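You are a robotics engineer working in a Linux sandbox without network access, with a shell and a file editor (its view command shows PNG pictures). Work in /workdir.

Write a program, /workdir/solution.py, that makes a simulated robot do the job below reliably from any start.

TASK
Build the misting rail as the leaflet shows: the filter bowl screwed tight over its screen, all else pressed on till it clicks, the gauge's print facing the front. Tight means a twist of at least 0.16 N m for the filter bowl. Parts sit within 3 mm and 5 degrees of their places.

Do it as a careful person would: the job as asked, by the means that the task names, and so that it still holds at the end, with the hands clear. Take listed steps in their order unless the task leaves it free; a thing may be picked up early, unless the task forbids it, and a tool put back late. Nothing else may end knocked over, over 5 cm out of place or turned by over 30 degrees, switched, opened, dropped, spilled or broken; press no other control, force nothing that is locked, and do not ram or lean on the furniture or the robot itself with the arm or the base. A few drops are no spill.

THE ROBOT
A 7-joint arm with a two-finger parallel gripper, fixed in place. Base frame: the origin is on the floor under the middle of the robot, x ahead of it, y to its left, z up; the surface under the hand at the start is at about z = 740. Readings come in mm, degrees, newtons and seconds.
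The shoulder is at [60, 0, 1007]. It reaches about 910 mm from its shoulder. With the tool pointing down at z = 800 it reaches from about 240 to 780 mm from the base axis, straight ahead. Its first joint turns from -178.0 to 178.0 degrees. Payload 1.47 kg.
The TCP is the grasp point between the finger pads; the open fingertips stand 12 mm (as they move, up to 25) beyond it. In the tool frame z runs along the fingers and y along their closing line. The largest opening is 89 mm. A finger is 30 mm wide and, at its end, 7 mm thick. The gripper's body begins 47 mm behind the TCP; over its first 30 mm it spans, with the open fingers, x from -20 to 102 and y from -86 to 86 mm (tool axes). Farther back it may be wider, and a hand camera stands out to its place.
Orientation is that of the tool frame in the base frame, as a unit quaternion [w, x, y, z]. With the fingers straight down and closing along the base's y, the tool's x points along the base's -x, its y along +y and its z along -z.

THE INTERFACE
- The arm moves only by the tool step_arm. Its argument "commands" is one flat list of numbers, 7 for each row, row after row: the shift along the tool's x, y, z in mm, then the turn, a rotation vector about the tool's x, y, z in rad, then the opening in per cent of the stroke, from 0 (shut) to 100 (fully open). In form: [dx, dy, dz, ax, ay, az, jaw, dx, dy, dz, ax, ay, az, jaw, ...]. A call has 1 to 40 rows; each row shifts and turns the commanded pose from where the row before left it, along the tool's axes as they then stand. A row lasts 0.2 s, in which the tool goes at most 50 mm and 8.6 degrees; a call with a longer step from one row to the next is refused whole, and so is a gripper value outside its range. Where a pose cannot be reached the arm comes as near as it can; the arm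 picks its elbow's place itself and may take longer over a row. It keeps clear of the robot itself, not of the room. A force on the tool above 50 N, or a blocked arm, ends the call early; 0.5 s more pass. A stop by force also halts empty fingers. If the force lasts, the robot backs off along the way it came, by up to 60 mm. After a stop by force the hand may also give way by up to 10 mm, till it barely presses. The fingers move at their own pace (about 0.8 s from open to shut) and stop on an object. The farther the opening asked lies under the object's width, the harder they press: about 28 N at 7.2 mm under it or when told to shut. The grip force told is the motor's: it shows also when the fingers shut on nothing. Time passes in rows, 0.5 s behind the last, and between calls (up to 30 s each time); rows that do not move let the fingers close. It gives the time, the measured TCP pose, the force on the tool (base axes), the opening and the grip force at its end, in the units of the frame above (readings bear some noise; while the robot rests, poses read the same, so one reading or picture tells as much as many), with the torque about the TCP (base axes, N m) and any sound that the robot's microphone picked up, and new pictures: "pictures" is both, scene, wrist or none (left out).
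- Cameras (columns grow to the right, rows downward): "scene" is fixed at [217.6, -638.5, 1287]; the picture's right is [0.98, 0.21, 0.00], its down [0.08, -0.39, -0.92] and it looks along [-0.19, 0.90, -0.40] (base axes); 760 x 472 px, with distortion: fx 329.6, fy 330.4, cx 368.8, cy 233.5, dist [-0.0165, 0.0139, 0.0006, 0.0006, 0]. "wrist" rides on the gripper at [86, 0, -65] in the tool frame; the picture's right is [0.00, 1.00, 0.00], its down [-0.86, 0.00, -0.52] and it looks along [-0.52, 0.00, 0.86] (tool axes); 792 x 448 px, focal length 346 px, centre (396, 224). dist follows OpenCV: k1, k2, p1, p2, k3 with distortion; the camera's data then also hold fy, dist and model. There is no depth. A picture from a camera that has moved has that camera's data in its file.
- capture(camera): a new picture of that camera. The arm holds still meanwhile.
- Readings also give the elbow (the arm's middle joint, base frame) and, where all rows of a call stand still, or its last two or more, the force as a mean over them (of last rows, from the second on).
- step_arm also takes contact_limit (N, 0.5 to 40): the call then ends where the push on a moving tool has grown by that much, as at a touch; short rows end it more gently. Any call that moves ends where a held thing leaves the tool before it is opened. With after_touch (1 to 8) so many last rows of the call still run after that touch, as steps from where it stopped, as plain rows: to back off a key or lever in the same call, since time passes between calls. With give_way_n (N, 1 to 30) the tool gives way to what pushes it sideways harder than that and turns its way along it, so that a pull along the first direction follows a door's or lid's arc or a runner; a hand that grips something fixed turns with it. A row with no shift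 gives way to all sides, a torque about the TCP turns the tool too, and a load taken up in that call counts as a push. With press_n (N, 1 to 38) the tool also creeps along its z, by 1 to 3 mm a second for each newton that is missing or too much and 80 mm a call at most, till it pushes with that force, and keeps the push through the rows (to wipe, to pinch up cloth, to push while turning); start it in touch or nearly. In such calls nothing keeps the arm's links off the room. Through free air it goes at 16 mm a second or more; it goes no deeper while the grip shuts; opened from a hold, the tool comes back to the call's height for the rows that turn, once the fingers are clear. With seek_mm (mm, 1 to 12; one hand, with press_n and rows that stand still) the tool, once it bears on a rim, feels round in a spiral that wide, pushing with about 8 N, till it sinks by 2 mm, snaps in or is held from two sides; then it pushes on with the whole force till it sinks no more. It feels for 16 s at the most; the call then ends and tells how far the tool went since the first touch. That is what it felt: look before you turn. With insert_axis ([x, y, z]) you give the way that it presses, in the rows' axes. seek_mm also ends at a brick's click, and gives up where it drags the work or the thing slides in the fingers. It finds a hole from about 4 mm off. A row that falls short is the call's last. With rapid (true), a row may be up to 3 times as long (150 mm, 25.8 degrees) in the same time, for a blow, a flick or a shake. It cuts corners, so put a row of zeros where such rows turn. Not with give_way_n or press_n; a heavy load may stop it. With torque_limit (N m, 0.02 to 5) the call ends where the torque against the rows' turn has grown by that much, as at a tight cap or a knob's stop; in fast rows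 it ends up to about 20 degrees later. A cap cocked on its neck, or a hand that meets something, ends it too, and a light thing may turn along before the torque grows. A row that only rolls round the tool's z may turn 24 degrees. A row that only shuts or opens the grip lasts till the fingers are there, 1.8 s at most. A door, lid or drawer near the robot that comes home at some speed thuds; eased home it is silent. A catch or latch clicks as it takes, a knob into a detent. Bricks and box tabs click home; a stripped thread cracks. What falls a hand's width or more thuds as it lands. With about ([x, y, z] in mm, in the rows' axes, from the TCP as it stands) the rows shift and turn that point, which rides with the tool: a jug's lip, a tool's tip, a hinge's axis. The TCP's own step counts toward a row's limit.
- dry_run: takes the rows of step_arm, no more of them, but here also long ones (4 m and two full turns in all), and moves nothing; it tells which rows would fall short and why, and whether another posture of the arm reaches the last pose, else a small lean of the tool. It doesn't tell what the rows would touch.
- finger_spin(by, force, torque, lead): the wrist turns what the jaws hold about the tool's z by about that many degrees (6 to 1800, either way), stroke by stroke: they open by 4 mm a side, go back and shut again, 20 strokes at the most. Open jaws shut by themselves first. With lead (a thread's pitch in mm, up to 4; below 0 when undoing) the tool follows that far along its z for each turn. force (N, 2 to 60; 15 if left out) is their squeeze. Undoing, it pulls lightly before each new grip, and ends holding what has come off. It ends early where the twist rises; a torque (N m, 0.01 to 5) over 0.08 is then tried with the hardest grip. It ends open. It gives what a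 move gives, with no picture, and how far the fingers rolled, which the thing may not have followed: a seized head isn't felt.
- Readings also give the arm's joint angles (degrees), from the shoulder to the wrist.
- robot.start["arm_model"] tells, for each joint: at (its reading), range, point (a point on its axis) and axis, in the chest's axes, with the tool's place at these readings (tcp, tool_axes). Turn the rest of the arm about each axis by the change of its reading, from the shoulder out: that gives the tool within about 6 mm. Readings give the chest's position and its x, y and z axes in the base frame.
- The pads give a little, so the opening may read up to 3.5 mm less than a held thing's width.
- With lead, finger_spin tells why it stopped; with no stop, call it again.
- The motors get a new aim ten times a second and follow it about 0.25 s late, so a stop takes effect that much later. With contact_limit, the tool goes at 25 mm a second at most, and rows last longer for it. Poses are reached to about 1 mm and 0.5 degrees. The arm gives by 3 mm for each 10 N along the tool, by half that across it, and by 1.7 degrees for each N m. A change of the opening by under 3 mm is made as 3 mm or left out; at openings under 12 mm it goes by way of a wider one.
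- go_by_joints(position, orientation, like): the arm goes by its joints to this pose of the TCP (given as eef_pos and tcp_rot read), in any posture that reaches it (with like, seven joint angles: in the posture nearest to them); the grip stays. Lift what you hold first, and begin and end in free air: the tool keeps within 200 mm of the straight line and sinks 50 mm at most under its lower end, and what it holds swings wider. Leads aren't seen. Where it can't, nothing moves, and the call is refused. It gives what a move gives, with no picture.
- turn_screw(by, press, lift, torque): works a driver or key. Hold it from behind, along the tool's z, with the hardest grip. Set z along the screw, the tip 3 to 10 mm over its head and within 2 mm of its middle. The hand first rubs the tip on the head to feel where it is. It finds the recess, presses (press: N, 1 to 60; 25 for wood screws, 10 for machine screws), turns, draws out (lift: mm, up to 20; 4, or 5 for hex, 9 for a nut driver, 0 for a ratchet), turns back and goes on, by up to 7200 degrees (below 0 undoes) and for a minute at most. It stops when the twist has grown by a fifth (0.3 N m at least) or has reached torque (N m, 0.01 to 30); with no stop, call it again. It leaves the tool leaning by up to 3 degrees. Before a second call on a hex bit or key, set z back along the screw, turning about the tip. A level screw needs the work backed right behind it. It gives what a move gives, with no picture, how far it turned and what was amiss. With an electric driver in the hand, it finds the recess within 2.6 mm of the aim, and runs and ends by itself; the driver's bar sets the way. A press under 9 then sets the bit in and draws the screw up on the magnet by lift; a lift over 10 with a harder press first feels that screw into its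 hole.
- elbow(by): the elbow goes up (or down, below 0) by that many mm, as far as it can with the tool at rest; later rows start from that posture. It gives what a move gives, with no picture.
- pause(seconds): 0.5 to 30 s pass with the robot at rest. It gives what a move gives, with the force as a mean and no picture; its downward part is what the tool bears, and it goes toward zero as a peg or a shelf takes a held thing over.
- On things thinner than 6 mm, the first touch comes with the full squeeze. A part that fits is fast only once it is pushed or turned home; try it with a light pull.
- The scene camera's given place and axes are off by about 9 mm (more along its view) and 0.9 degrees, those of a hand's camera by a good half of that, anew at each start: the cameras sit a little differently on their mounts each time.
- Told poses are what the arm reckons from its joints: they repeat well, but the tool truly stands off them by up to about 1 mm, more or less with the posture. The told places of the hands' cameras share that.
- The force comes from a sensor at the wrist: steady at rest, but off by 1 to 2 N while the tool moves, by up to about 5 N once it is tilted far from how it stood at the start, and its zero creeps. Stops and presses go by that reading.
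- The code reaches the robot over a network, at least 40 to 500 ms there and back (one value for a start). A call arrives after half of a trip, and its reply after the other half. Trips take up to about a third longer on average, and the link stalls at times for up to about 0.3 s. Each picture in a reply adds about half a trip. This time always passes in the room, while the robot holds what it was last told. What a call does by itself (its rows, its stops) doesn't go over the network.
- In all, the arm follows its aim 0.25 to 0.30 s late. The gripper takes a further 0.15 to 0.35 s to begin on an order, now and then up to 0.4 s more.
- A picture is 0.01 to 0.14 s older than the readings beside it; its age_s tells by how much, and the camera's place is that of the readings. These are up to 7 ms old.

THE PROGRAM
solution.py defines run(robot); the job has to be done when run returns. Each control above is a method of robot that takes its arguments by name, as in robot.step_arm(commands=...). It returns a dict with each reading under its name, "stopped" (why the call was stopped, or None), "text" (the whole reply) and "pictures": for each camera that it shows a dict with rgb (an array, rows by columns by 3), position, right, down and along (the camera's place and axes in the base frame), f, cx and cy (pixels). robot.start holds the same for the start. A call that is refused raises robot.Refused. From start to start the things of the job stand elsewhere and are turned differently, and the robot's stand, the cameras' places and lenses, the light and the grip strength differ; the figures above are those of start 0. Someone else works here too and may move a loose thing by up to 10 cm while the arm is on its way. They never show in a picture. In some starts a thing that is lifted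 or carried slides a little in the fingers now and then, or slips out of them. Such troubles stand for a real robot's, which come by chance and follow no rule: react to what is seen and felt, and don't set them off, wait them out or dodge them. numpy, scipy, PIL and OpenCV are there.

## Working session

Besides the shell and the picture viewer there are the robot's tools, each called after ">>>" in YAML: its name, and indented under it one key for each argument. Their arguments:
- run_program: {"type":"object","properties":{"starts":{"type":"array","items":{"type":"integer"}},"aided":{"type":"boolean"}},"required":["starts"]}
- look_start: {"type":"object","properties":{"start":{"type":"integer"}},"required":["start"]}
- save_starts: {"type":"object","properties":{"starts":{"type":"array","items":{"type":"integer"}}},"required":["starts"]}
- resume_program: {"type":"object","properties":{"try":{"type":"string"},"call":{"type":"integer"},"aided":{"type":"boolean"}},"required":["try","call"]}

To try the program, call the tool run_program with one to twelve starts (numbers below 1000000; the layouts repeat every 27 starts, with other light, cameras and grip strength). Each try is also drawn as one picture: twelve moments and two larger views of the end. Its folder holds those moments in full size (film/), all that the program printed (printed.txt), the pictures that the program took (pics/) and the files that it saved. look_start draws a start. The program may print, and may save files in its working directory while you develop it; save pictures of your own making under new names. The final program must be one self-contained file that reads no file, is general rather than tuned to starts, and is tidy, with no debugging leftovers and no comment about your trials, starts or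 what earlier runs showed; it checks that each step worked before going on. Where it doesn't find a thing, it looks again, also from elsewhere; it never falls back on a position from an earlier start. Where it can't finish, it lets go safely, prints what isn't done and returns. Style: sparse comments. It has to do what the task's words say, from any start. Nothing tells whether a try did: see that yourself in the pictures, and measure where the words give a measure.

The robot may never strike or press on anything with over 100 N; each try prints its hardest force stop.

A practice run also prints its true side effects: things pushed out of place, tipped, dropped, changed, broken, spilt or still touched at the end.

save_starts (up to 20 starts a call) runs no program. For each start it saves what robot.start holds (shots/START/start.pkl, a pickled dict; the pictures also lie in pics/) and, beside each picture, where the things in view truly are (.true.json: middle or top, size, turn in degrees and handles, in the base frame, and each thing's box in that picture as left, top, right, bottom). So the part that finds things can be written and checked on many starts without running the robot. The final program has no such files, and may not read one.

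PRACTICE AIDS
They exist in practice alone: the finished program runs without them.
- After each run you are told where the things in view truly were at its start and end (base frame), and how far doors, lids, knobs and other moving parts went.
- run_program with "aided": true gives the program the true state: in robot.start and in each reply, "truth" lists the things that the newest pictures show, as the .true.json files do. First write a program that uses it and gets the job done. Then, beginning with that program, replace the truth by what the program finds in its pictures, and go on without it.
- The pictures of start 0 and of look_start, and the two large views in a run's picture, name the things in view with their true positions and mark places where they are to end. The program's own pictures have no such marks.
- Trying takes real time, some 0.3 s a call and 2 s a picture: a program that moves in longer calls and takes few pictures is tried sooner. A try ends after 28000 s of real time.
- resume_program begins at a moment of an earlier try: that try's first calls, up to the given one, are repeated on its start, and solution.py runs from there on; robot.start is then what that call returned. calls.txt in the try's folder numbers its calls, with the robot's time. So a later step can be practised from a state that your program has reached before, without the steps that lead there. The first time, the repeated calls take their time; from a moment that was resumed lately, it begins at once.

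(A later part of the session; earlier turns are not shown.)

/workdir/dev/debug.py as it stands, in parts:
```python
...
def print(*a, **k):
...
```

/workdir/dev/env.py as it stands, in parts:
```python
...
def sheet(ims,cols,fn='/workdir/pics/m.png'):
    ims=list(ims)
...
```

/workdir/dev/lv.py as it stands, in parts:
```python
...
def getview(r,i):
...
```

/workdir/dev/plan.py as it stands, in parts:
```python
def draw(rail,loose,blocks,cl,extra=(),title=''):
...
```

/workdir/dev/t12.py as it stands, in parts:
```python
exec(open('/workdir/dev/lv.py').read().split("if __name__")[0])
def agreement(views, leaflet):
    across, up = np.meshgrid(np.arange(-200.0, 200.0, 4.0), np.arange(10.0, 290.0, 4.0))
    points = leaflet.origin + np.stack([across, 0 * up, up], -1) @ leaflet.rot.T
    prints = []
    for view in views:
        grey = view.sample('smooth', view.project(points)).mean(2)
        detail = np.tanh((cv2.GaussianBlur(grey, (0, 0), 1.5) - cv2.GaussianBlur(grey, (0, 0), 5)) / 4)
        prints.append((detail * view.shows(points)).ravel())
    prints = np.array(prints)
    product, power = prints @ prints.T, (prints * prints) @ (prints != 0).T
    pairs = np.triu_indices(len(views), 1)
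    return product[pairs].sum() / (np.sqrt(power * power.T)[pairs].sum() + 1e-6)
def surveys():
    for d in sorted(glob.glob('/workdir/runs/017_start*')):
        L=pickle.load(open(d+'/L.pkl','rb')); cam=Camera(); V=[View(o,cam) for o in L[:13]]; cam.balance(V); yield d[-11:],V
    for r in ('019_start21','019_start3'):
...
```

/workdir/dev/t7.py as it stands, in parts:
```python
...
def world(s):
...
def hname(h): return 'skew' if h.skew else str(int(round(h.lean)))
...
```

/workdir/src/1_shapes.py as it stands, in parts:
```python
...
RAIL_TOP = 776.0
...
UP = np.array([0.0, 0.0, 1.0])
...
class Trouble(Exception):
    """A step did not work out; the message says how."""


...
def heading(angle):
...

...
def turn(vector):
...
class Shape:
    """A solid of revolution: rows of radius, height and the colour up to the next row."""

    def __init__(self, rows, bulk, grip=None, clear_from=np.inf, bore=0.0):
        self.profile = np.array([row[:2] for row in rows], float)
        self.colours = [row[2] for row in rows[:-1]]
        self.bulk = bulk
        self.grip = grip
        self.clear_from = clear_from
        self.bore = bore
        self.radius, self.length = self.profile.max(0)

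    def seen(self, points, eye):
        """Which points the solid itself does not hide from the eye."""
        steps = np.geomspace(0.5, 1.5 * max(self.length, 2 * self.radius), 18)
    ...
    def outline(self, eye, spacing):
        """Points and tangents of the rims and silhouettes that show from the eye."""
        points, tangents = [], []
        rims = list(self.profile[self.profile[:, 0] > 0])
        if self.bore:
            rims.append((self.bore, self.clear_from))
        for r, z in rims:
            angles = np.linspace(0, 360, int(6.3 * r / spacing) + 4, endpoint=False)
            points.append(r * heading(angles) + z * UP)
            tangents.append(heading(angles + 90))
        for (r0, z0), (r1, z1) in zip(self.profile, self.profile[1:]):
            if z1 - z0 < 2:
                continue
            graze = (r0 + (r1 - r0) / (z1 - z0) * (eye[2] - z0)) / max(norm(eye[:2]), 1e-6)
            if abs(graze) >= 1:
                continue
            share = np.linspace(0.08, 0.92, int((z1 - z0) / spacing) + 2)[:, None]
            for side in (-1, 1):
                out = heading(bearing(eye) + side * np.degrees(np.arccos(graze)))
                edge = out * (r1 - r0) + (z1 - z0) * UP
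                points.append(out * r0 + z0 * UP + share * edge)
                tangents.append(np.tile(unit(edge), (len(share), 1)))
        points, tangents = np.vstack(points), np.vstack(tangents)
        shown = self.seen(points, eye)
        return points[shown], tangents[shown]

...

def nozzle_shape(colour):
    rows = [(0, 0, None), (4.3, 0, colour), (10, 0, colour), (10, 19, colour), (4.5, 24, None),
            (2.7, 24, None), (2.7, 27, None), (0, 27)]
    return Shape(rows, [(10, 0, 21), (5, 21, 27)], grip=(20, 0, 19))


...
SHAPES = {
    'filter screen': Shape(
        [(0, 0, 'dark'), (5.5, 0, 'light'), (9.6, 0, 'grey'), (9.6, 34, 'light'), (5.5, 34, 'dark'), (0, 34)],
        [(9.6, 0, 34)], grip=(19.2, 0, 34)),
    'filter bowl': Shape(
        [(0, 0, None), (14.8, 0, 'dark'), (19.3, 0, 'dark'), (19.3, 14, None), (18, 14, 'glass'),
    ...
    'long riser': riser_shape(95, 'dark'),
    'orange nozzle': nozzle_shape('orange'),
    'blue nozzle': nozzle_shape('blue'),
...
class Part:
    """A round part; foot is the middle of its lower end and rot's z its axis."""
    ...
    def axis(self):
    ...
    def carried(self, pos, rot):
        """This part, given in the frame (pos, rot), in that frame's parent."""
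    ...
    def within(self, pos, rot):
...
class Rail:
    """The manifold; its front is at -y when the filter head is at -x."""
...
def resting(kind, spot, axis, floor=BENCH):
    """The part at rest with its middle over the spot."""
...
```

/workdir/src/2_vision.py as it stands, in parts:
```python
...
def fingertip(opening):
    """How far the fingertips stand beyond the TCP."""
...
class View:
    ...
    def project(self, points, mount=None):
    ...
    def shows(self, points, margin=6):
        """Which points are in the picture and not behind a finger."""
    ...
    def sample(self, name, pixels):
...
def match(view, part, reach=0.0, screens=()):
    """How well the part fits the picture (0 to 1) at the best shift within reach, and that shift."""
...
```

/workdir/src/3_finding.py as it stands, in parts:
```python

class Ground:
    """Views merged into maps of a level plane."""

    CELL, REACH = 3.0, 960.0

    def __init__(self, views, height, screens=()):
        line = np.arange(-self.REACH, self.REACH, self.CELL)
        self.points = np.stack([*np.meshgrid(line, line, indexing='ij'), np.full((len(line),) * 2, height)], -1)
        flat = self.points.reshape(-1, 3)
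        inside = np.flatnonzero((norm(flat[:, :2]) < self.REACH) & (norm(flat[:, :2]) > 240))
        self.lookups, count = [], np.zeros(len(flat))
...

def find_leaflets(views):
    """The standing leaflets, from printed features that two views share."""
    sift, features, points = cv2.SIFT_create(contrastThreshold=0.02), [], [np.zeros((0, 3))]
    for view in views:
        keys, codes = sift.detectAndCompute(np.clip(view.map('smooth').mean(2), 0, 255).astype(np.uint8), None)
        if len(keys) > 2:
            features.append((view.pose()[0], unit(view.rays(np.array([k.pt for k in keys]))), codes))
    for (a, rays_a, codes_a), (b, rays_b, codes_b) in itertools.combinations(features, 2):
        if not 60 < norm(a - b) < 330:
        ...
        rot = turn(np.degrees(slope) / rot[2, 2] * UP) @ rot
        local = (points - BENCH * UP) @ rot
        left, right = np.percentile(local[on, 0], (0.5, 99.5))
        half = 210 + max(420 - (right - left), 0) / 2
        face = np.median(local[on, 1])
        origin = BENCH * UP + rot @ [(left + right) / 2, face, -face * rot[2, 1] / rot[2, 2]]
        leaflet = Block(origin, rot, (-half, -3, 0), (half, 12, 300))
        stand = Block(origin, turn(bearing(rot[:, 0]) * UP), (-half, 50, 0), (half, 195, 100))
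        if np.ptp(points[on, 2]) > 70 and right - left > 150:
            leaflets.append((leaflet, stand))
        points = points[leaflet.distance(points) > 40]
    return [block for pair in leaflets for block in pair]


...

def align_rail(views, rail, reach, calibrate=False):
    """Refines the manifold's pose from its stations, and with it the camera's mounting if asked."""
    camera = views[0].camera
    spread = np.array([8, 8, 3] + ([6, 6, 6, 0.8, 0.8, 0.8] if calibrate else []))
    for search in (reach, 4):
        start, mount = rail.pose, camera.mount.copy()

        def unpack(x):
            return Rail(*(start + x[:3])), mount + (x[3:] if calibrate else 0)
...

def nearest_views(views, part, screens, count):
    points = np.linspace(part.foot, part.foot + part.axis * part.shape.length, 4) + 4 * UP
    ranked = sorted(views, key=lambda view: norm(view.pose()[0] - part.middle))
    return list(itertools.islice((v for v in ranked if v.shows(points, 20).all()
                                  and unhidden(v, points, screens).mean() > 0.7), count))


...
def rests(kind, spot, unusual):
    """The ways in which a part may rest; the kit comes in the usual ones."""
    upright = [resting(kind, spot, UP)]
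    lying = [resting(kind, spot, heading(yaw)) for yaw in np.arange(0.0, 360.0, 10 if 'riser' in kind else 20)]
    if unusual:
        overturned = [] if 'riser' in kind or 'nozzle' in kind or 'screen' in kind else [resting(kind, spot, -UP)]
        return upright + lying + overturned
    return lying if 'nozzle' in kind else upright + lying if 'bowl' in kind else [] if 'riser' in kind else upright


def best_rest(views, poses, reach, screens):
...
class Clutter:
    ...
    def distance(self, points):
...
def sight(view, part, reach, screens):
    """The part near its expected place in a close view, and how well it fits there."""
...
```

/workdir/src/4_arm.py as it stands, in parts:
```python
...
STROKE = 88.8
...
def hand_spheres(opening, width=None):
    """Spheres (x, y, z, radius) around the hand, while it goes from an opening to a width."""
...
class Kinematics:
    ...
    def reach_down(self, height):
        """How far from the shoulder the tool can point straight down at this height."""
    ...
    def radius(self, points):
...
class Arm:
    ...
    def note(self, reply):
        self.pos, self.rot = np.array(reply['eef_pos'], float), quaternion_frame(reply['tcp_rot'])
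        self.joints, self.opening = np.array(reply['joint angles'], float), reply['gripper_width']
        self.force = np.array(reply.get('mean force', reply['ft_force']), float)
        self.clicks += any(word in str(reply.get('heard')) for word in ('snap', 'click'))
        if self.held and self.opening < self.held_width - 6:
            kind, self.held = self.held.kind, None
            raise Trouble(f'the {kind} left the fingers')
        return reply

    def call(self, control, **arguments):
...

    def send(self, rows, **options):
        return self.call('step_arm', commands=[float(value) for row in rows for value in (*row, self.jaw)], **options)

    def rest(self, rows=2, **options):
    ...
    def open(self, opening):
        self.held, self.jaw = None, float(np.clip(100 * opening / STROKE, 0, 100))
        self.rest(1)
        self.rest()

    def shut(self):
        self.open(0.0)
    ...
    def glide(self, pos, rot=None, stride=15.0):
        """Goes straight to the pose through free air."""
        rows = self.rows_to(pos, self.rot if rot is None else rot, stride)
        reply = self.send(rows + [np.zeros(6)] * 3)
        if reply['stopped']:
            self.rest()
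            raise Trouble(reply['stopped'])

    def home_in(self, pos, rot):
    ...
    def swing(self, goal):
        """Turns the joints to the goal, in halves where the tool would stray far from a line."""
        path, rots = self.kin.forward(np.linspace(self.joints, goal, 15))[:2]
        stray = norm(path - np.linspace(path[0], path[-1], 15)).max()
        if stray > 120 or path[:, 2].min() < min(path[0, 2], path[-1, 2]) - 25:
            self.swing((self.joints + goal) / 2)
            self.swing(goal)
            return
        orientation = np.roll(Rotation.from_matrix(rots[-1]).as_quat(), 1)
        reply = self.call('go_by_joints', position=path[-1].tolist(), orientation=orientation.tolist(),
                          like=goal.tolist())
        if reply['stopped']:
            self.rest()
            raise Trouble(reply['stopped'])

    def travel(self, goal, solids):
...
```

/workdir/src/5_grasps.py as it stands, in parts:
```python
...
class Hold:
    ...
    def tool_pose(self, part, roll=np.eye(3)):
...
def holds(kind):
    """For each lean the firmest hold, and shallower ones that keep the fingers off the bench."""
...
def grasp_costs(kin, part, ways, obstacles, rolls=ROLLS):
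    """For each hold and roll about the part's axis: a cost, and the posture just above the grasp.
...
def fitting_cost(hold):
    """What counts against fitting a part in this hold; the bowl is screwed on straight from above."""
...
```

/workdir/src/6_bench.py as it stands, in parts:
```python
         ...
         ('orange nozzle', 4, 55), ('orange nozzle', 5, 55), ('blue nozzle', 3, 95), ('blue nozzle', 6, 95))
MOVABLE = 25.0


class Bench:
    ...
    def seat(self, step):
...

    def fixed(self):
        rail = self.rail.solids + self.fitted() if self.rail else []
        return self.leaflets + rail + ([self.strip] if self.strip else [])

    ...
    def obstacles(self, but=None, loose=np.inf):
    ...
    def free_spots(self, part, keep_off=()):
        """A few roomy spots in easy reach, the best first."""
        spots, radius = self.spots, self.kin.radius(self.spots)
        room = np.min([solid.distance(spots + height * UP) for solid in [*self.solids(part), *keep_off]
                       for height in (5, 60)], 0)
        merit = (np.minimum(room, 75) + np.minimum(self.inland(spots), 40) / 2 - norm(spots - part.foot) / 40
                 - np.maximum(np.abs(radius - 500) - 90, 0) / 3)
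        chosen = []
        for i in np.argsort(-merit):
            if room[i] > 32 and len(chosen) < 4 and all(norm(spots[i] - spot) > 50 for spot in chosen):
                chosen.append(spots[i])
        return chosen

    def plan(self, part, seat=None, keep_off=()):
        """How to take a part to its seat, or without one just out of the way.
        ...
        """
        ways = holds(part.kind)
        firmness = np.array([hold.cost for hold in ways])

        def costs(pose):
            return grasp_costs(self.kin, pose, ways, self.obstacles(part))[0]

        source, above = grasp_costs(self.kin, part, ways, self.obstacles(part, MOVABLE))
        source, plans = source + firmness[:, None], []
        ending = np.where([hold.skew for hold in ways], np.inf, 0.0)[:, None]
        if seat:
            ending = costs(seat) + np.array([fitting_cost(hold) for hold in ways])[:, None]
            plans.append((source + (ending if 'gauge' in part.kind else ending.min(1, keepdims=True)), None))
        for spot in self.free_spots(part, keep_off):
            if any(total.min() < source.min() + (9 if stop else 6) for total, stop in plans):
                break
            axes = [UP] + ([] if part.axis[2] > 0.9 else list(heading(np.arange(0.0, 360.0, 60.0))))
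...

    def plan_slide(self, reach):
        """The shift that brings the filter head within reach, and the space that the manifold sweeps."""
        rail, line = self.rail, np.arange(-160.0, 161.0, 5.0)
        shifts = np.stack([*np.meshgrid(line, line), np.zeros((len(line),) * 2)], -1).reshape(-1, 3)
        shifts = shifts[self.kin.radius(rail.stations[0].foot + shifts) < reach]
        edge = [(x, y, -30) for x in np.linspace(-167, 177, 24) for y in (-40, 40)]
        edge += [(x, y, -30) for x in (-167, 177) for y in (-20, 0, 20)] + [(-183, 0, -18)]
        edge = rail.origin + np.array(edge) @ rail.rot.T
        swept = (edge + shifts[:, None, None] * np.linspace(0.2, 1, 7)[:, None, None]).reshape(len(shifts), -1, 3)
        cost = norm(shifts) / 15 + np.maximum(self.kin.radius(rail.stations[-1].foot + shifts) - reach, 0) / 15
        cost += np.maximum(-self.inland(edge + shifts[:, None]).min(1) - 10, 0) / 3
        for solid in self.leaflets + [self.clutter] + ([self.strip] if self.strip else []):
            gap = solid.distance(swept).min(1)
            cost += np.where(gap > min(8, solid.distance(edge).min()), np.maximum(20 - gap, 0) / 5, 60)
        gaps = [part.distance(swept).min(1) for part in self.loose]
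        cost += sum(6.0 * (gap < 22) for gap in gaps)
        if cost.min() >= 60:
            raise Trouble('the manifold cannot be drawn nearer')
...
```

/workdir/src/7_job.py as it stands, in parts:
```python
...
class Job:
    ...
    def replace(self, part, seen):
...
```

View /workdir/pics/m.png

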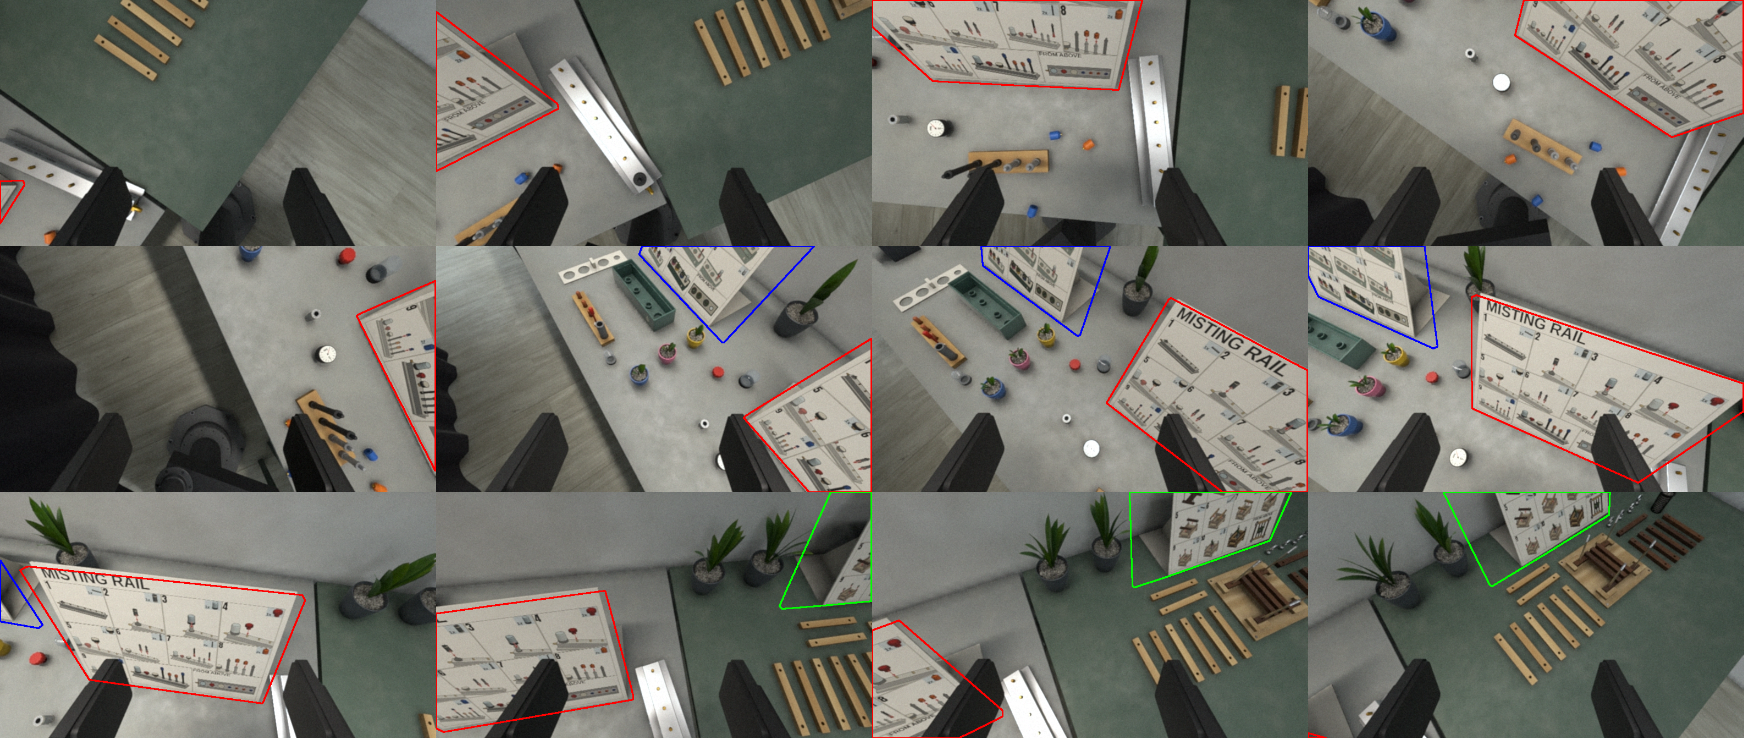

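```bash
cd /workdir && cat > /tmp/q5.py <<'EOF'
exec(open('/workdir/dev/lv.py').read().split("if __name__")[0])
v=getview('019_start3',50); h=v.held; print('held foot',h.foot,'axis',h.axis,'tip',fingertip(20)); b=v.b; seat=b.seat(8)
rot=v.tool_rot
for height in (12,7.3,0):
    pos=seat.foot+height*UP-rot@h.foot; S=hand_spheres(20.); C=pos+S[:,:3]@rot.T
    print('height',height,'tcp',pos, 'corner z over collar', C[:,2].min()-seat.foot[2])
    for i in range(7):
        d=b.top(i).distance(C)-S[:,3]; k=d.argmin()
        if d[k]<15: print('   ',i,b.top(i).kind,d[k].round(1),S[k])
for hd in holds('orange nozzle'):
    if not hd.skew and -100<hd.lean<100: print(round(hd.lean),hd.part.foot,round(hd.cost,1))
EOF
python /tmp/q5.py; ls runs/019_start3/film runs/020_start3/pics
```

```text
held foot [-2.03  0.   28.74] axis [-0.7  -0.   -0.71] tip 24.656709224595957
height 12 tcp [124.41 596.89 861.89] corner z over collar 2.8335267587552835
    3 long riser 14.4 [ -9.5  -16.     3.66   6.  ]
    4 short riser 6.6 [-4.   13.5  21.16  3.5 ]
height 7.3 tcp [124.41 596.89 857.19] corner z over collar -1.866473241244762
    3 long riser 14.4 [ -9.5  -16.     3.66   6.  ]
    4 short riser 4.9 [  4.   -13.5   21.16   3.5 ]
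height 0 tcp [124.41 596.89 849.89] corner z over collar -9.166473241244717
    3 long riser 14.4 [ -9.5  -16.     3.66   6.  ]
    4 short riser 3.2 [ -4.   -13.5   21.16   3.5 ]
    5 short riser 14.8 [-11.    14.5   13.66   4.5 ]
-90 [ 9.5   0.   21.66] 1.2
-90 [ 9.5   0.   17.66] 0.8
-90 [ 9.5   0.   14.66] 0.6
-90 [18.5   0.   21.66] 1.7
-90 [18.5   0.   17.66] 1.4
-90 [18.5   0.   14.66] 1.4
-75 [-1.82  0.   24.12] 2.7
-75 [ 8.18  0.   23.12] 1.1
-75 [ 9.18  0.   17.12] 0.6
-75 [18.18  0.   26.12] 2.7
-75 [18.18  0.   23.12] 1.4
-60 [ 1.23  0.   25.41] 1.6
-60 [ 8.23  0.   19.41] 0.6
-60 [18.23  0.   24.41] 1.5
-45 [-1.28  0.   28.37] 2.0
-45 [ 6.72  0.   21.37] 0.6
-45 [16.72  0.   27.37] 1.6
-30 [-6.25  0.   24.88] 1.7
-30 [ 4.75  0.   22.88] 0.7
-30 [14.75  0.   27.88] 1.5
-15 [-9.54  0.   29.83] 2.7
-15 [-8.54  0.   33.83] 3.2
-15 [-7.54  0.   23.83] 1.2
-15 [-5.54  0.   32.83] 2.0
-15 [ 2.46  0.   23.83] 0.7
-15 [ 5.46  0.   29.83] 1.4
0 [-0.    0.   28.16] 1.1
0 [-0.    0.   24.16] 0.7
0 [ 8.    0.   28.16] 1.3
0 [ 8.    0.   22.16] 1.1
0 [12.    0.   28.16] 1.8
0 [12.    0.   22.16] 1.5
15 [-5.46  0.   29.83] 1.4
15 [-2.46  0.   23.83] 0.7
15 [ 5.54  0.   32.83] 2.0
15 [ 7.54  0.   23.83] 1.2
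15 [ 8.54  0.   33.83] 3.2
15 [ 9.54  0.   29.83] 2.7
30 [-14.75   0.    27.88] 1.5
30 [-4.75  0.   22.88] 0.7
30 [ 6.25  0.   24.88] 1.7
45 [-16.72   0.    27.37] 1.6
45 [-6.72  0.   21.37] 0.6
45 [ 1.28  0.   28.37] 2.0
60 [-18.23   0.    24.41] 1.5
60 [-8.23  0.   19.41] 0.6
60 [-1.23  0.   25.41] 1.6
75 [-18.18   0.    26.12] 2.7
75 [-18.18   0.    23.12] 1.4
75 [-9.18  0.   17.12] 0.6
75 [-8.18  0.   23.12] 1.1
75 [ 1.82  0.   24.12] 2.7
90 [-9.5   0.   21.66] 1.2
90 [-9.5   0.   17.66] 0.8
90 [-9.5   0.   14.66] 0.6
90 [-8.5   0.   14.66] 0.7
runs/019_start3/film:
00_0s.png
01_35s.png
02_93s.png
03_134s.png
04_258s.png
05_358s.png
06_545s.png
07_750s.png
08_923s.png
09_1078s.png
10_1327s.png
11_1501s.png

runs/020_start3/pics:
477_scene.json
477_scene.png
477_wrist.json
477_wrist.png
481_wrist.json
481_wrist.png
485_wrist.json
485_wrist.png
489_wrist.json
489_wrist.png
493_wrist.json
493_wrist.png
494_scene.json
494_scene.png
494_wrist.json
494_wrist.png
```

View /workdir/runs/019_start3/film.png

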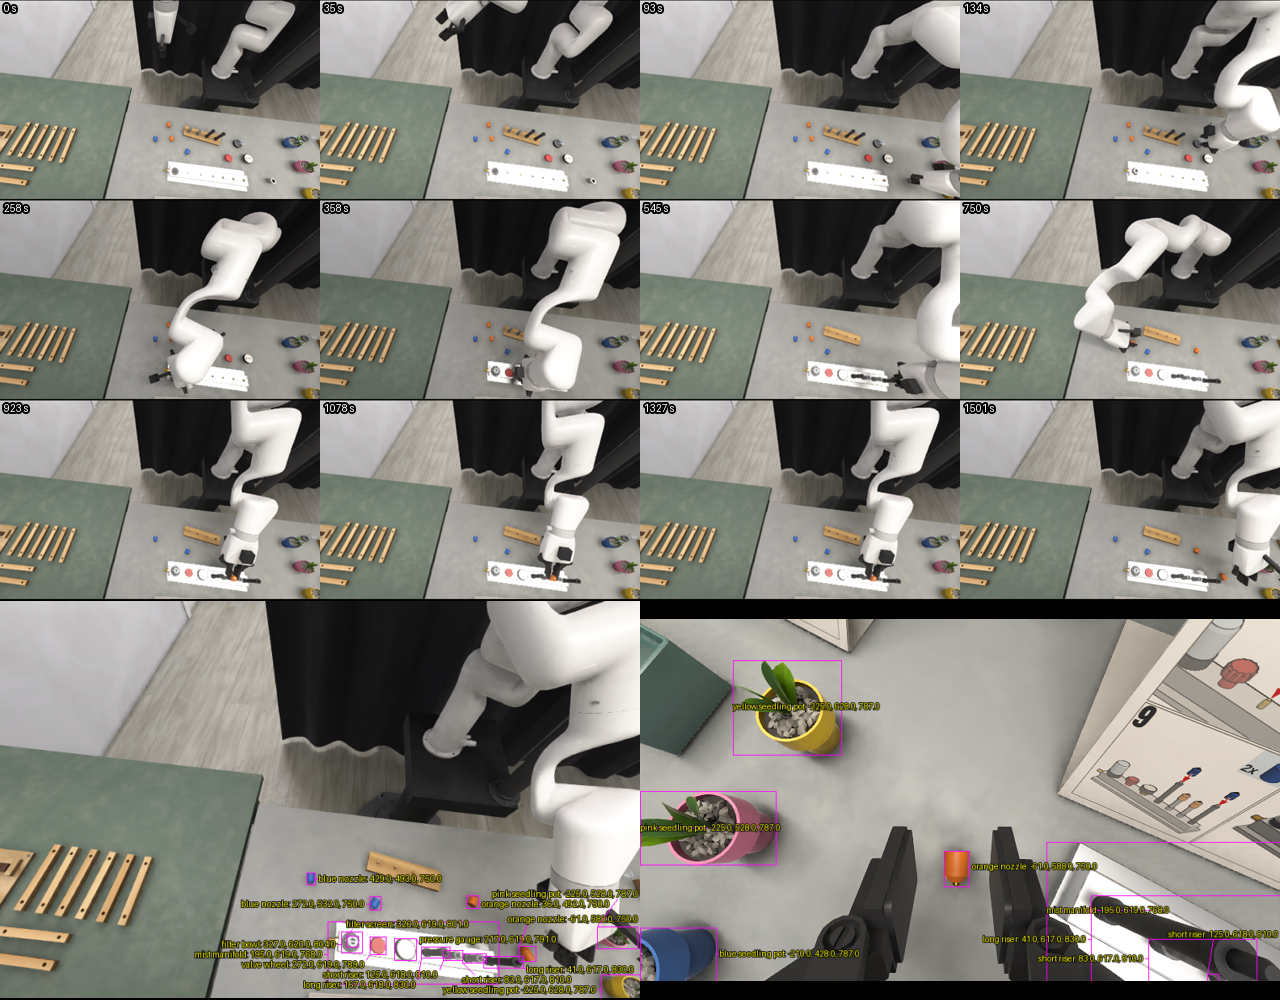

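```bash
cd /workdir && python - <<'EOF'
import re
def sub(f,a,b,n=1):
    s=open(f).read(); assert s.count(a)>=1,(f,a); open(f,'w').write(s.replace(a,b) if n==0 else s.replace(a,b,n))
# shapes
sub('src/1_shapes.py','''    """A step did not work out; the message says how."""
''','''    """A step did not work out; place is where a part that went missing was last."""

    def __init__(self, message, place=None):
        super().__init__(message)
        self.place = place
''')
sub('src/1_shapes.py','''def nozzle_shape(colour):''','''def riser_tip_shape(colour):
    rows = [(6.4, 0, colour), (6.4, 10, None), (7.9, 10, colour), (7.9, 16.3, colour), (3.85, 16.3, colour),
            (3.85, 25.3, None), (2.6, 28.3, None), (0, 28.3)]
    return Shape(rows, [(8, 0, 28.3)], open_ended=True)


def nozzle_shape(colour):''')
sub('src/1_shapes.py','''grip=None, clear_from=np.inf, bore=0.0):''','''grip=None, clear_from=np.inf, bore=0.0, open_ended=False):''')
sub('src/1_shapes.py','''        self.radius, self.length = self.profile.max(0)
''','''        self.radius, self.length = self.profile.max(0)
        self.rims = [row for row in self.profile[int(open_ended):] if row[0] > 0]
        self.rims += [(bore, clear_from)] if bore else []
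''')
sub('src/1_shapes.py','''        rims = list(self.profile[self.profile[:, 0] > 0])
        if self.bore:
            rims.append((self.bore, self.clear_from))
        for r, z in rims:''','''        for r, z in self.rims:''')
sub('src/1_shapes.py','''    'orange nozzle': nozzle''','''    'short riser tip': riser_tip_shape('grey'),
    'long riser tip': riser_tip_shape('dark'),
    'orange nozzle': nozzle''')
# leaflets
sub('src/3_finding.py','''def find_leaflets(views):''','''def agreement(views, leaflet):
    """How well the views agree on what is printed on the leaflet's face (0 to 1)."""
    across, up = np.meshgrid(np.arange(-200.0, 200.0, 4.0), np.arange(10.0, 290.0, 4.0))
    points = leaflet.origin + np.stack([across, 0 * up, up], -1) @ leaflet.rot.T
    prints = []
    for view in views:
        grey = view.sample('smooth', view.project(points)).mean(2)
        detail = np.tanh((cv2.GaussianBlur(grey, (0, 0), 1.5) - cv2.GaussianBlur(grey, (0, 0), 5)) / 4)
        prints.append((detail * view.shows(points)).ravel())
    prints, pairs = np.array(prints), np.triu_indices(len(views), 1)
    product, power = prints @ prints.T, (prints * prints) @ (prints != 0).T
    return product[pairs].sum() / (np.sqrt(power * power.T)[pairs].sum() + 1e-6)


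def find_leaflets(views):''')
sub('src/3_finding.py','''        if np.ptp(points[on, 2]) > 70 and right - left > 150:
''','''        large = np.ptp(points[on, 2]) > 70 and right - left > 150
        if large and agreement(views, leaflet) > (0.55 if leaflets else 0.3):
''')
sub('src/3_finding.py','''    if unusual:
        overturned = [] if 'riser' in kind or 'nozzle' in kind or 'screen' in kind else [resting(kind, spot, -UP)]
        return upright + lying + overturned
''','''    if unusual:
        overturned = [resting(kind, spot, -UP)] if kind in (*TIPPED, 'filter bowl') else []
        tipped = [resting(kind, spot, turn(TIPPED[kind] * np.cross(part.axis, UP)) @ part.axis)
                  for part in lying if kind in TIPPED]
        return upright + lying + overturned + tipped
''')
sub('src/3_finding.py','''

class Ground:''','''

# How steeply a part's axis rises when it has tipped over onto the rims of its stem and its head.
TIPPED = {'valve wheel': 27.0, 'pressure gauge': 36.0}


class Ground:''')
# align on whatever stands on the stations
s=open('src/3_finding.py').read()
a=s.index('def align_rail'); b=s.index('def nearest_views')
s=s[:a]+'''def align_rail(views, rail, marks, reach, calibrate=False):
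    """Refines the manifold's pose from the parts that stand on it, and the camera's mounting if asked."""
    camera, marks = views[0].camera, [mark.within(rail.origin, rail.rot) for mark in marks]
    spread = np.array([8, 8, 3] + ([6, 6, 6, 0.8, 0.8, 0.8] if calibrate else []))
    pose, mount, x = rail.pose, camera.mount, np.zeros(len(spread))

    def model(x):
        origin, rot = np.array([*(pose[:2] + x[:2]), RAIL_TOP]), turn((pose[2] + x[2]) * UP)
        return [mark.carried(origin, rot) for mark in marks], mount + (x[3:] if calibrate else 0)

    def errors(x):
        parts, eye = model(x)
        return np.concatenate([merit * (view.project(parts[i].middle, eye) - pixel)
                               for view, i, pixel, merit in sights] + [0.3 * x / spread])

    for search in (reach, 4):
        sights = []
        for view, (i, part) in itertools.product(views, enumerate(model(0 * x)[0])):
            merit, shift = match(view, part, search)
            if merit and merit > 0.3:
                sights.append((view, i, view.project(part.middle) + shift, merit))
        if len(sights) < len(spread) or len({sight[1] for sight in sights}) < 3:
            return None
        x = least_squares(errors, 0 * x, loss='soft_l1', f_scale=3.0).x
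        x = least_squares(errors, x, loss='cauchy', f_scale=0.7).x
        pose, mount = pose + x[:3], model(x)[1]
        camera.mount = mount
    x = fit(views, model, spread, (3, 2, 1.5))
    camera.mount = model(x)[1]
    return Rail(*(pose + x[:3]))


'''+s[b:]
open('src/3_finding.py','w').write(s)
# arm
sub('src/4_arm.py','''            raise Trouble(f'the {kind} left the fingers')''','''            raise Trouble(f'the {kind} left the fingers', self.pos)''')
sub('src/4_arm.py','''        self.held, self.jaw = None, float(np.clip(100 * opening / STROKE, 0, 100))
        self.rest(1)
        self.rest()
''','''        self.held, self.jaw = None, float(np.clip(100 * opening / STROKE, 0, 100))
        if abs(opening - self.opening) > 1.5:
            self.rest(1)
            self.rest()
''')
sub('src/4_arm.py','''        reply = self.call('go_by_joints', position=path[-1].tolist(), orientation=orientation.tolist(),
                          like=goal.tolist())
        if reply['stopped']:
            self.rest()
            raise Trouble(reply['stopped'])
''','''        try:
            reply = self.robot.go_by_joints(position=path[-1].tolist(), orientation=orientation.tolist(),
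                                            like=goal.tolist())
        except self.robot.Refused:
            for pos, rot in zip(path[2::2], rots[2::2]):
                self.glide(pos, rot, stride=30)
            return
        self.check(self.note(reply))
''')
sub('src/4_arm.py','''        reply = self.send(rows + [np.zeros(6)] * 3)
        if reply['stopped']:
            self.rest()
            raise Trouble(reply['stopped'])
''','''        self.check(self.send(rows + [np.zeros(6)] * 3))
''')
sub('src/4_arm.py','''    def send(self, rows''','''    def check(self, reply):
        if reply['stopped']:
            self.rest()
            raise Trouble(reply['stopped'])

    def send(self, rows''')
sub('src/6_bench.py','''    def fixed(self):''','''    def mark(self, station):
        """What to look for at a station."""
        top = self.top(station)
        if 'riser' not in top.kind:
            return top
        tip = f'{top.kind} tip'
        return Part(tip, top.foot + (top.shape.length - SHAPES[tip].length) * UP, top.rot)

    def fixed(self):''')
EOF
cat > /tmp/q6.py <<'EOF'
exec(open('/workdir/dev/t7.py').read().split("if __name__")[0]); exec(open('/workdir/dev/plan.py').read())
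b=world(20); ims=[draw(b.rail,b.loose,b.leaflets+[b.strip],b.clutter,title='20')]
shift,bl,area=b.plan_slide(kin.reach_down(RAIL_TOP+110)-12); b.rail=Rail(*(b.rail.pose+shift))
p=[q for q in b.loose if 'bowl' in q.kind][0]; W=holds(p.kind); print(p.middle,p.axis)
ims.append(draw(b.rail,b.loose,b.leaflets+[b.strip],b.clutter,title='slid'))
for name,ob in (('none',[]),('leaf',[(s,np.inf) for s in b.leaflets]),('rail',[(s,np.inf) for s in b.rail.solids]),('all',b.obstacles(p,MOVABLE))):
    c=grasp_costs(kin,p,W,ob)[0].min(1); print(name,[(hname(h),round(h.width),float(round(x,1))) for h,x in zip(W,c) if np.isfinite(x)])
b.done=1
c=grasp_costs(kin,p,W,b.obstacles(p,MOVABLE))[0].min(1); print('after screen',[(hname(h),float(round(x,1))) for h,x in zip(W,c) if np.isfinite(x)])
sheet(ims,2)
EOF
python /tmp/q6.py
```

```text
[627.  640.  759.3] [0.57 0.82 0.  ]
none [('135', 38, 0.6), ('135', 38, 0.6), ('135', 38, 0.6), ('150', 38, 0.2), ('150', 38, 0.2), ('skew', 56, 1.1), ('skew', 56, 1.6), ('skew', 56, 0.9)]
leaf [('135', 38, 0.6), ('135', 38, 0.6), ('135', 38, 0.6), ('150', 38, 0.2), ('150', 38, 0.2), ('skew', 56, 1.1), ('skew', 56, 1.6), ('skew', 56, 0.9)]
rail [('135', 38, 0.6), ('135', 38, 0.6), ('135', 38, 0.6), ('150', 38, 0.2), ('150', 38, 0.2), ('skew', 56, 1.1), ('skew', 56, 1.6), ('skew', 56, 0.9)]
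all [('135', 38, 26.1), ('135', 38, 27.2), ('135', 38, 27.8), ('skew', 56, 1.1), ('skew', 56, 54.7), ('skew', 56, 36.6)]
after screen [('135', 26.1), ('135', 27.2), ('135', 27.8), ('skew', 1.1), ('skew', 36.6)]
```

View /workdir/pics/m.png

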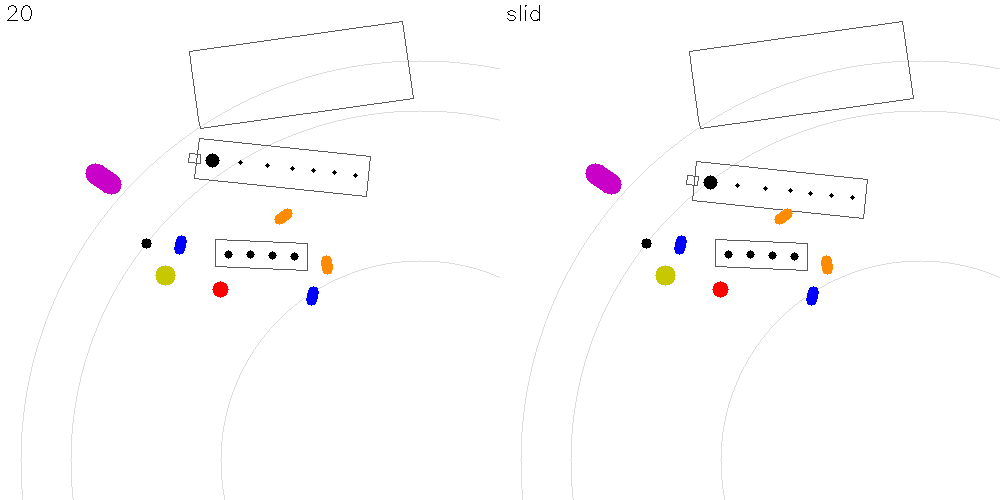

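```bash
cd /workdir && python - <<'EOF'
s=open('src/6_bench.py').read()
a=s.index("        source, plans = source + firmness"); b=s.index("    def plan_slide")
s=s[:a]+'''        source += firmness[:, None]
        ending = np.where([hold.skew for hold in ways], np.inf, 0.0)[:, None]
        best, stops, there = (np.full_like(source, np.inf), None), [], np.zeros((0, len(ways)))
        if seat:
            ending = costs(seat) + np.array([fitting_cost(hold) for hold in ways])[:, None]
            best = source + (ending if 'gauge' in part.kind else ending.min(1, keepdims=True)), None
        axes = [UP] + ([] if part.axis[2] > 0.9 else list(heading(np.arange(0.0, 360.0, 45.0))))
        for spot in self.free_spots(part, keep_off):
            if best[0].min() < source.min() + (10 if best[1] else 7):
                break
            stops += [resting(part.kind, spot, axis) for axis in axes]
            there = np.vstack([there] + [costs(stop).min(1) for stop in stops[len(there):]])
            again = REGRIP + there + firmness
            onward = (again + ending.min(1)).min(1)
            onward = np.minimum(onward, (again[:, None] + there + onward[:, None]).min((1, 2)))
            best = min([best] + [(source + (cost + rest)[:, None], stop) for stop, cost, rest in zip(stops, there, onward)],
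                       key=lambda plan: plan[0].min())
        total, stop = best
        if np.isinf(total.min()):
            raise Trouble(f'there is no way to take the {part.kind}')
        way, roll = np.unravel_index(total.argmin(), total.shape)
        return ways[way], ROLLS[roll], above[way, roll], stop

'''+s[b:]
s=s.replace("MOVABLE = 25.0\n","\n# What it costs a plan to move another part out of the way, and to set a part down for a new grip.\nMOVABLE, REGRIP = 25.0, 3.0\n").replace("len(chosen) < 4","len(chosen) < 6")
open('src/6_bench.py','w').write(s)
EOF
export OMP_NUM_THREADS=1 OPENBLAS_NUM_THREADS=1; (python dev/t7.py $(seq 0 2 26) > /tmp/a.txt 2>&1 &  python dev/t7.py $(seq 1 2 26) > /tmp/b.txt 2>&1; wait); sort -n /tmp/a.txt /tmp/b.txt
```

```text
0 25s filter@681 120>lie 60>up 0 | short @477 15 | orange@586 75 | orange@796 skew>lie 60 | blue n@574 75 | blue n@496 75
1 14s SLIDE [-25. -55.] 0 | valve @728 15 | short @466 -15 | orange@569 75 | orange@414 75 | blue n@406 90 | blue n@337 75
2 14s short @486 -15 | orange@618 75 | orange@658 75 | blue n@539 60 | blue n@676 75
3 9s short @468 15 | orange@549 -90>lie 60 | orange@520 75 | blue n@606 75 | blue n@559 -90
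4 9s short @408 -15 | orange@524 60 | orange@296 75 | blue n@499 75 | blue n@614 75
5 19s filter@847 30 | filter@738 120>lie 60>up 0 | short @454 15 | short @479 15 | long r@537 -15 | long r@507 30 | orange@579 105>lie 60 | orange@498 75 | blue n@620 75 | blue n@365 75
6 20s SLIDE [-15.   0.] 0 | filter@754 120>lie -30>up 0 | short @442 15 | orange@462 75 | orange@393 75 | blue n@510 90 | blue n@433 75
7 15s filter@779 skew>lie 60>up 0 | short @454 -15 | long r@479 15 | orange@470 60 | orange@423 60 | blue n@527 75 | blue n@502 75
8 14s filter@633 90>lie 60>up 0 | short @419 -15 | orange@543 60 | orange@784 -75 | blue n@615 75 | blue n@692 75
9 11s SLIDE [-25.   0.] 0 | filter@864 -45>lie 60>up 0 | valve @816 30 | short @518 15 | orange@596 60 | orange@500 75 | blue n@463 75 | blue n@447 75
10 11s SLIDE [-25.   0.] 1 | blue n@649 -90>lie | filter@733 105>lie 60>up 0 | short @557 15 | short @556 -15 | long r@558 15 | long r@563 15 | orange@590 75 | orange@470 60 | blue n@568 75 | blue n@821 -30
11 11s SLIDE [-30. -30.] 0 | filter@865 skew>lie -30>up 0 | short @501 15 | orange@584 60 | orange@424 75 | blue n@391 75 | blue n@579 75
12 10s SLIDE [-25. -60.] 0 | filter@781 135>lie 60>up 0 | short @449 15 | orange@523 60 | orange@529 90 | blue n@482 75 | blue n@445 75
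13 9s filter@725 30 | valve @774 15 | pressu@717 15 | short @571 15 | long r@651 15 | orange@495 75 | orange@464 75 | blue n@524 75 | blue n@533 105>lie 75
14 11s SLIDE [-20.  -5.] 0 | filter@699 90>lie 60>up 0 | valve @543 -15 | short @463 15 | orange@486 75 | orange@445 75 | blue n@395 75 | blue n@534 90
15 12s filter@767 15 | valve @729 15 | short @421 15 | orange@442 75 | orange@354 60 | blue n@522 75 | blue n@549 75
16 8s short @343 15 | orange@417 60 | orange@416 75 | blue n@537 75 | blue n@413 90
17 9s short @464 -15 | orange@505 60 | orange@514 90 | blue n@576 75 | blue n@483 75
18 11s filter@752 15 | filter@691 -90>lie 60>up 0 | short @399 15 | orange@464 60 | orange@321 90 | blue n@415 75 | blue n@376 75
19 12s valve @798 30 | short @427 -15 | orange@443 75 | orange@407 75 | blue n@464 75 | blue n@317 75
20 19s SLIDE [-45.   5.] 1 | orange@560 -90>lie | filter@828 FAIL | short @504 -15 | orange@421 75 | orange@441 75 | blue n@648 75 | blue n@399 90
21 21s SLIDE [-15. -35.] 0 | filter@809 30 | ASIDE | long r@624 0>up | filter@846 skew>lie 60>up 0 | pressu@709 15 | short @558 15 | orange@397 75 | orange@391 90 | blue n@512 75 | blue n@685 -90
22 15s SLIDE [-45. -65.] 2 | orange@552 -105>lie | blue n@567 90>lie | filter@821 skew>lie -30>up 0 | pressu@713 15 | short @552 -15 | orange@535 60 | orange@501 90 | blue n@511 75 | blue n@443 75
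23 14s filter@863 skew>lie 60>up 0 | valve @765 15 | short @428 15 | orange@643 60 | orange@552 75 | blue n@586 -45 | blue n@569 60
24 8s short @478 15 | orange@499 75 | orange@418 75 | blue n@423 75 | blue n@739 -90
25 10s SLIDE [-30. -35.] 0 | short @476 15 | orange@447 60 | orange@414 75 | blue n@594 skew>lie 75 | blue n@396 75
26 8s filter@733 30 | short @484 15 | orange@520 75 | orange@406 75 | blue n@546 60 | blue n@457 75
```

```bash
cd /workdir && cat > /tmp/q6.py <<'EOF'
exec(open('/workdir/dev/t7.py').read().split("if __name__")[0]); exec(open('/workdir/dev/plan.py').read())
b=world(20)
shift,bl,area=b.plan_slide(kin.reach_down(RAIL_TOP+110)-12)
st=b.plan(bl[0],None,[area])[3]; b.loose.remove(bl[0]); b.loose.append(st); b.rail=Rail(*(b.rail.pose+shift))
b.loose=[q for q in b.loose if 'screen' not in q.kind]; b.done=1
p=[q for q in b.loose if 'bowl' in q.kind][0]; W=holds(p.kind)
def show(c): return [(hname(h),float(round(x,1))) for h,x in zip(W,c) if np.isfinite(x)]
print('src',show(grasp_costs(kin,p,W,b.obstacles(p,MOVABLE))[0].min(1)))
print('seat',show(grasp_costs(kin,b.seat(1),W,b.obstacles(p))[0].min(1)))
for s in b.free_spots(p):
    print(s,kin.radius(s),show(grasp_costs(kin,resting(p.kind,s,UP),W,b.obstacles(p))[0].min(1)))
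print('flat',show(grasp_costs(kin,resting(p.kind,s,heading(45.)),W,b.obstacles(p))[0].min(1)))
EOF
python /tmp/q6.py
```

```text
src [('135', 26.1), ('135', 27.2), ('135', 27.8), ('skew', 1.1), ('skew', 32.9)]
seat [('-45', 1.9), ('-45', 1.7), ('-45', 1.7), ('-30', 1.3), ('-30', 0.8), ('-30', 0.9), ('-15', 0.4), ('-15', 0.4), ('-15', 0.4), ('0', 0.9), ('0', 0.8), ('15', 0.4), ('15', 0.4), ('15', 0.4), ('30', 0.9), ('30', 0.8), ('30', 1.3), ('45', 1.7), ('45', 1.7), ('45', 1.9), ('60', 2.0), ('60', 1.8), ('75', 3.3), ('75', 4.0)]
[508. 184. 740.] 484.1834569664684 [('-30', 2.5), ('-30', 2.3), ('-30', 2.4), ('-15', 0.1), ('-15', 0.1), ('-15', 0.1), ('0', 0.0), ('0', 0.0), ('15', 0.1), ('15', 0.1), ('15', 0.1), ('30', 1.5), ('30', 1.3), ('30', 1.7), ('45', 2.1), ('45', 2.1), ('45', 2.3), ('60', 3.3), ('60', 3.5)]
[436. 448. 740.] 584.7351708252206 [('-30', 1.3), ('-30', 0.6), ('-30', 0.5), ('-15', 0.0), ('-15', 0.0), ('-15', 0.0), ('0', 0.1), ('0', 0.3), ('15', 1.7), ('15', 1.7), ('15', 1.8), ('30', 0.9), ('30', 1.0), ('30', 1.6), ('45', 4.0), ('45', 3.9), ('45', 4.1), ('60', 14.9)]
[400. 340. 740.] 480.691189850615 [('-30', 2.3), ('-30', 2.2), ('-30', 2.6), ('-15', 1.1), ('-15', 1.8), ('-15', 1.9), ('0', 3.8), ('0', 3.7), ('15', 2.2), ('15', 2.0), ('15', 1.9), ('30', 1.6), ('30', 1.3), ('30', 0.6), ('45', 2.0), ('45', 1.6), ('45', 1.1), ('60', 2.5), ('60', 2.2)]
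[532. 340. 740.] 581.5682419114717 [('-30', 0.4), ('-30', 0.4), ('-30', 0.9), ('-15', 0.1), ('-15', 0.1), ('-15', 0.1), ('30', 10.3), ('30', 8.6), ('30', 7.6)]
[532. 556. 740.] 729.1875067498071 [('-30', 0.2), ('-30', 0.2), ('-30', 0.1), ('-15', 0.0), ('-15', 0.0), ('-15', 0.0), ('15', 0.0), ('15', 0.0), ('15', 0.0), ('30', 0.0), ('30', 0.0), ('30', 0.0), ('45', 0.4), ('45', 0.4), ('45', 0.3), ('60', 4.3), ('60', 3.4)]
[532. 436. 740.] 642.4160801225323 [('-30', 2.2), ('-30', 2.2), ('-30', 2.1), ('-15', 0.5), ('-15', 0.8), ('-15', 1.1), ('0', 0.0), ('0', 0.0), ('15', 0.4), ('15', 0.4), ('15', 0.2), ('30', 1.1), ('30', 1.0), ('30', 0.9), ('45', 1.1), ('45', 1.0), ('45', 0.8)]
flat [('75', 5.0), ('75', 4.3), ('90', 2.9), ('skew', 4.9), ('skew', 13.1), ('skew', 4.7), ('skew', 3.6), ('skew', 4.2), ('skew', 0.0), ('skew', 3.4), ('skew', 5.8), ('skew', 4.5), ('skew', 0.5), ('skew', 3.6), ('skew', 10.9), ('skew', 5.3)]
```

```bash
cd /workdir && cat >> /tmp/q6.py <<'EOF'
src=grasp_costs(kin,p,W,b.obstacles(p,MOVABLE))[0].min(1); ok=np.flatnonzero(np.isfinite(src))
for k in ok:
    pos,rot=W[k].tool_pose(p,ROLLS[grasp_costs(kin,p,[W[k]],b.obstacles(p,MOVABLE))[0].argmin()]); print(k,hname(W[k]),rot[:,2],rot[:,0])
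for s in b.free_spots(p):
    print(s,np.array([grasp_costs(kin,resting(p.kind,s,heading(a)),[W[k] for k in ok],b.obstacles(p))[0].min(1) for a in np.arange(0.,360,45)]).min(0))
try: print(b.plan(p,b.seat(1)))
except Trouble as e: print(e)
EOF
python /tmp/q6.py | tail -13
```

```text
flat [('75', 5.0), ('75', 4.3), ('90', 2.9), ('skew', 4.9), ('skew', 13.1), ('skew', 4.7), ('skew', 3.6), ('skew', 4.2), ('skew', 0.0), ('skew', 3.4), ('skew', 5.8), ('skew', 4.5), ('skew', 0.5), ('skew', 3.6), ('skew', 10.9), ('skew', 5.3)]
49 135 [ 0.41  0.58 -0.71] [0.41 0.58 0.71]
50 135 [ 0.41  0.58 -0.71] [0.41 0.58 0.71]
51 135 [ 0.41  0.58 -0.71] [0.41 0.58 0.71]
155 skew [ 0.6   0.38 -0.71] [0.6  0.38 0.71]
169 skew [ 0.73  0.47 -0.5 ] [0.42 0.27 0.87]
[508. 184. 740.] [ 6.71  8.39  9.28 10.01 14.44]
[436. 448. 740.] [10.01   inf   inf  7.86   inf]
[400. 340. 740.] [1.37 1.35 1.51 7.37 8.73]
[532. 340. 740.] [inf inf inf inf inf]
[532. 556. 740.] [0.52 0.52 0.52 0.61 3.8 ]
[532. 436. 740.] [1.26 1.41 1.59  inf  inf]
there is no way to take the filter bowl
```

```bash
cd /workdir && cat >> /tmp/q6.py <<'EOF'
K=[k for k,h in enumerate(W) if not h.skew and round(h.lean) in (60,-30,45,-45)]; print([hname(W[k]) for k in K])
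for s in b.free_spots(p):
    print(s,np.array([grasp_costs(kin,resting(p.kind,s,heading(a)),[W[k] for k in K],b.obstacles(p))[0].min(1) for a in np.arange(0.,360,45)]).min(0))
print([(h.lean.round(),h.part.foot) for h in W if not h.skew and abs(h.lean)<3], [fitting_cost(h) for h in W if abs(h.lean)<3])
EOF
python /tmp/q6.py | tail -8
```

```text
['-45', '-45', '-45', '-30', '-30', '-30', '45', '45', '45', '60', '60']
[508. 184. 740.] [6.7  7.95 7.99 9.06  inf  inf  inf  inf  inf 4.72 3.84]
[436. 448. 740.] [5.2  5.98  inf  inf  inf  inf  inf  inf  inf 0.6  0.51]
[400. 340. 740.] [3.42 3.27 3.3  4.06 5.23  inf  inf  inf  inf 2.87 2.85]
[532. 340. 740.] [ inf  inf  inf  inf  inf  inf  inf  inf  inf 3.46 2.29]
[532. 556. 740.] [0.51 0.51 0.51 5.45 5.01  inf  inf  inf  inf 0.18 0.18]
[532. 436. 740.] [2.22 2.48 2.52  inf  inf  inf  inf  inf  inf  inf  inf]
[(np.float64(0.0), array([-0.  ,  0.  , 38.31])), (np.float64(0.0), array([ 2.  ,  0.  , 38.31]))] [np.float64(1.5592687330077502e-16), np.float64(1.5592687330077502e-16)]
```

```bash
cd /workdir && python - <<'EOF'
s=open('src/6_bench.py').read()
s=s.replace('''            onward = np.minimum(onward, (again[:, None] + there + onward[:, None]).min((1, 2)))
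''','''            for _ in range(2):
                onward = np.minimum(onward, (again[:, None] + there + onward[:, None]).min((1, 2)))
''')
open('src/6_bench.py','w').write(s)
EOF
python dev/t7.py 20 9 11
```

```text
20 25s SLIDE [-45.   5.] 1 | orange@560 -90>lie | filter@828 skew>lie 90>lie 60>up 0 | short @504 -15 | orange@421 75 | orange@441 75 | blue n@648 75 | blue n@399 90
9 11s SLIDE [-25.   0.] 0 | filter@864 -45>lie 60>up 0 | valve @816 30 | short @518 15 | orange@596 60 | orange@500 75 | blue n@463 75 | blue n@447 75
11 11s SLIDE [-30. -30.] 0 | filter@865 skew>lie -30>up 0 | short @501 15 | orange@584 60 | orange@424 75 | blue n@391 75 | blue n@579 75
```

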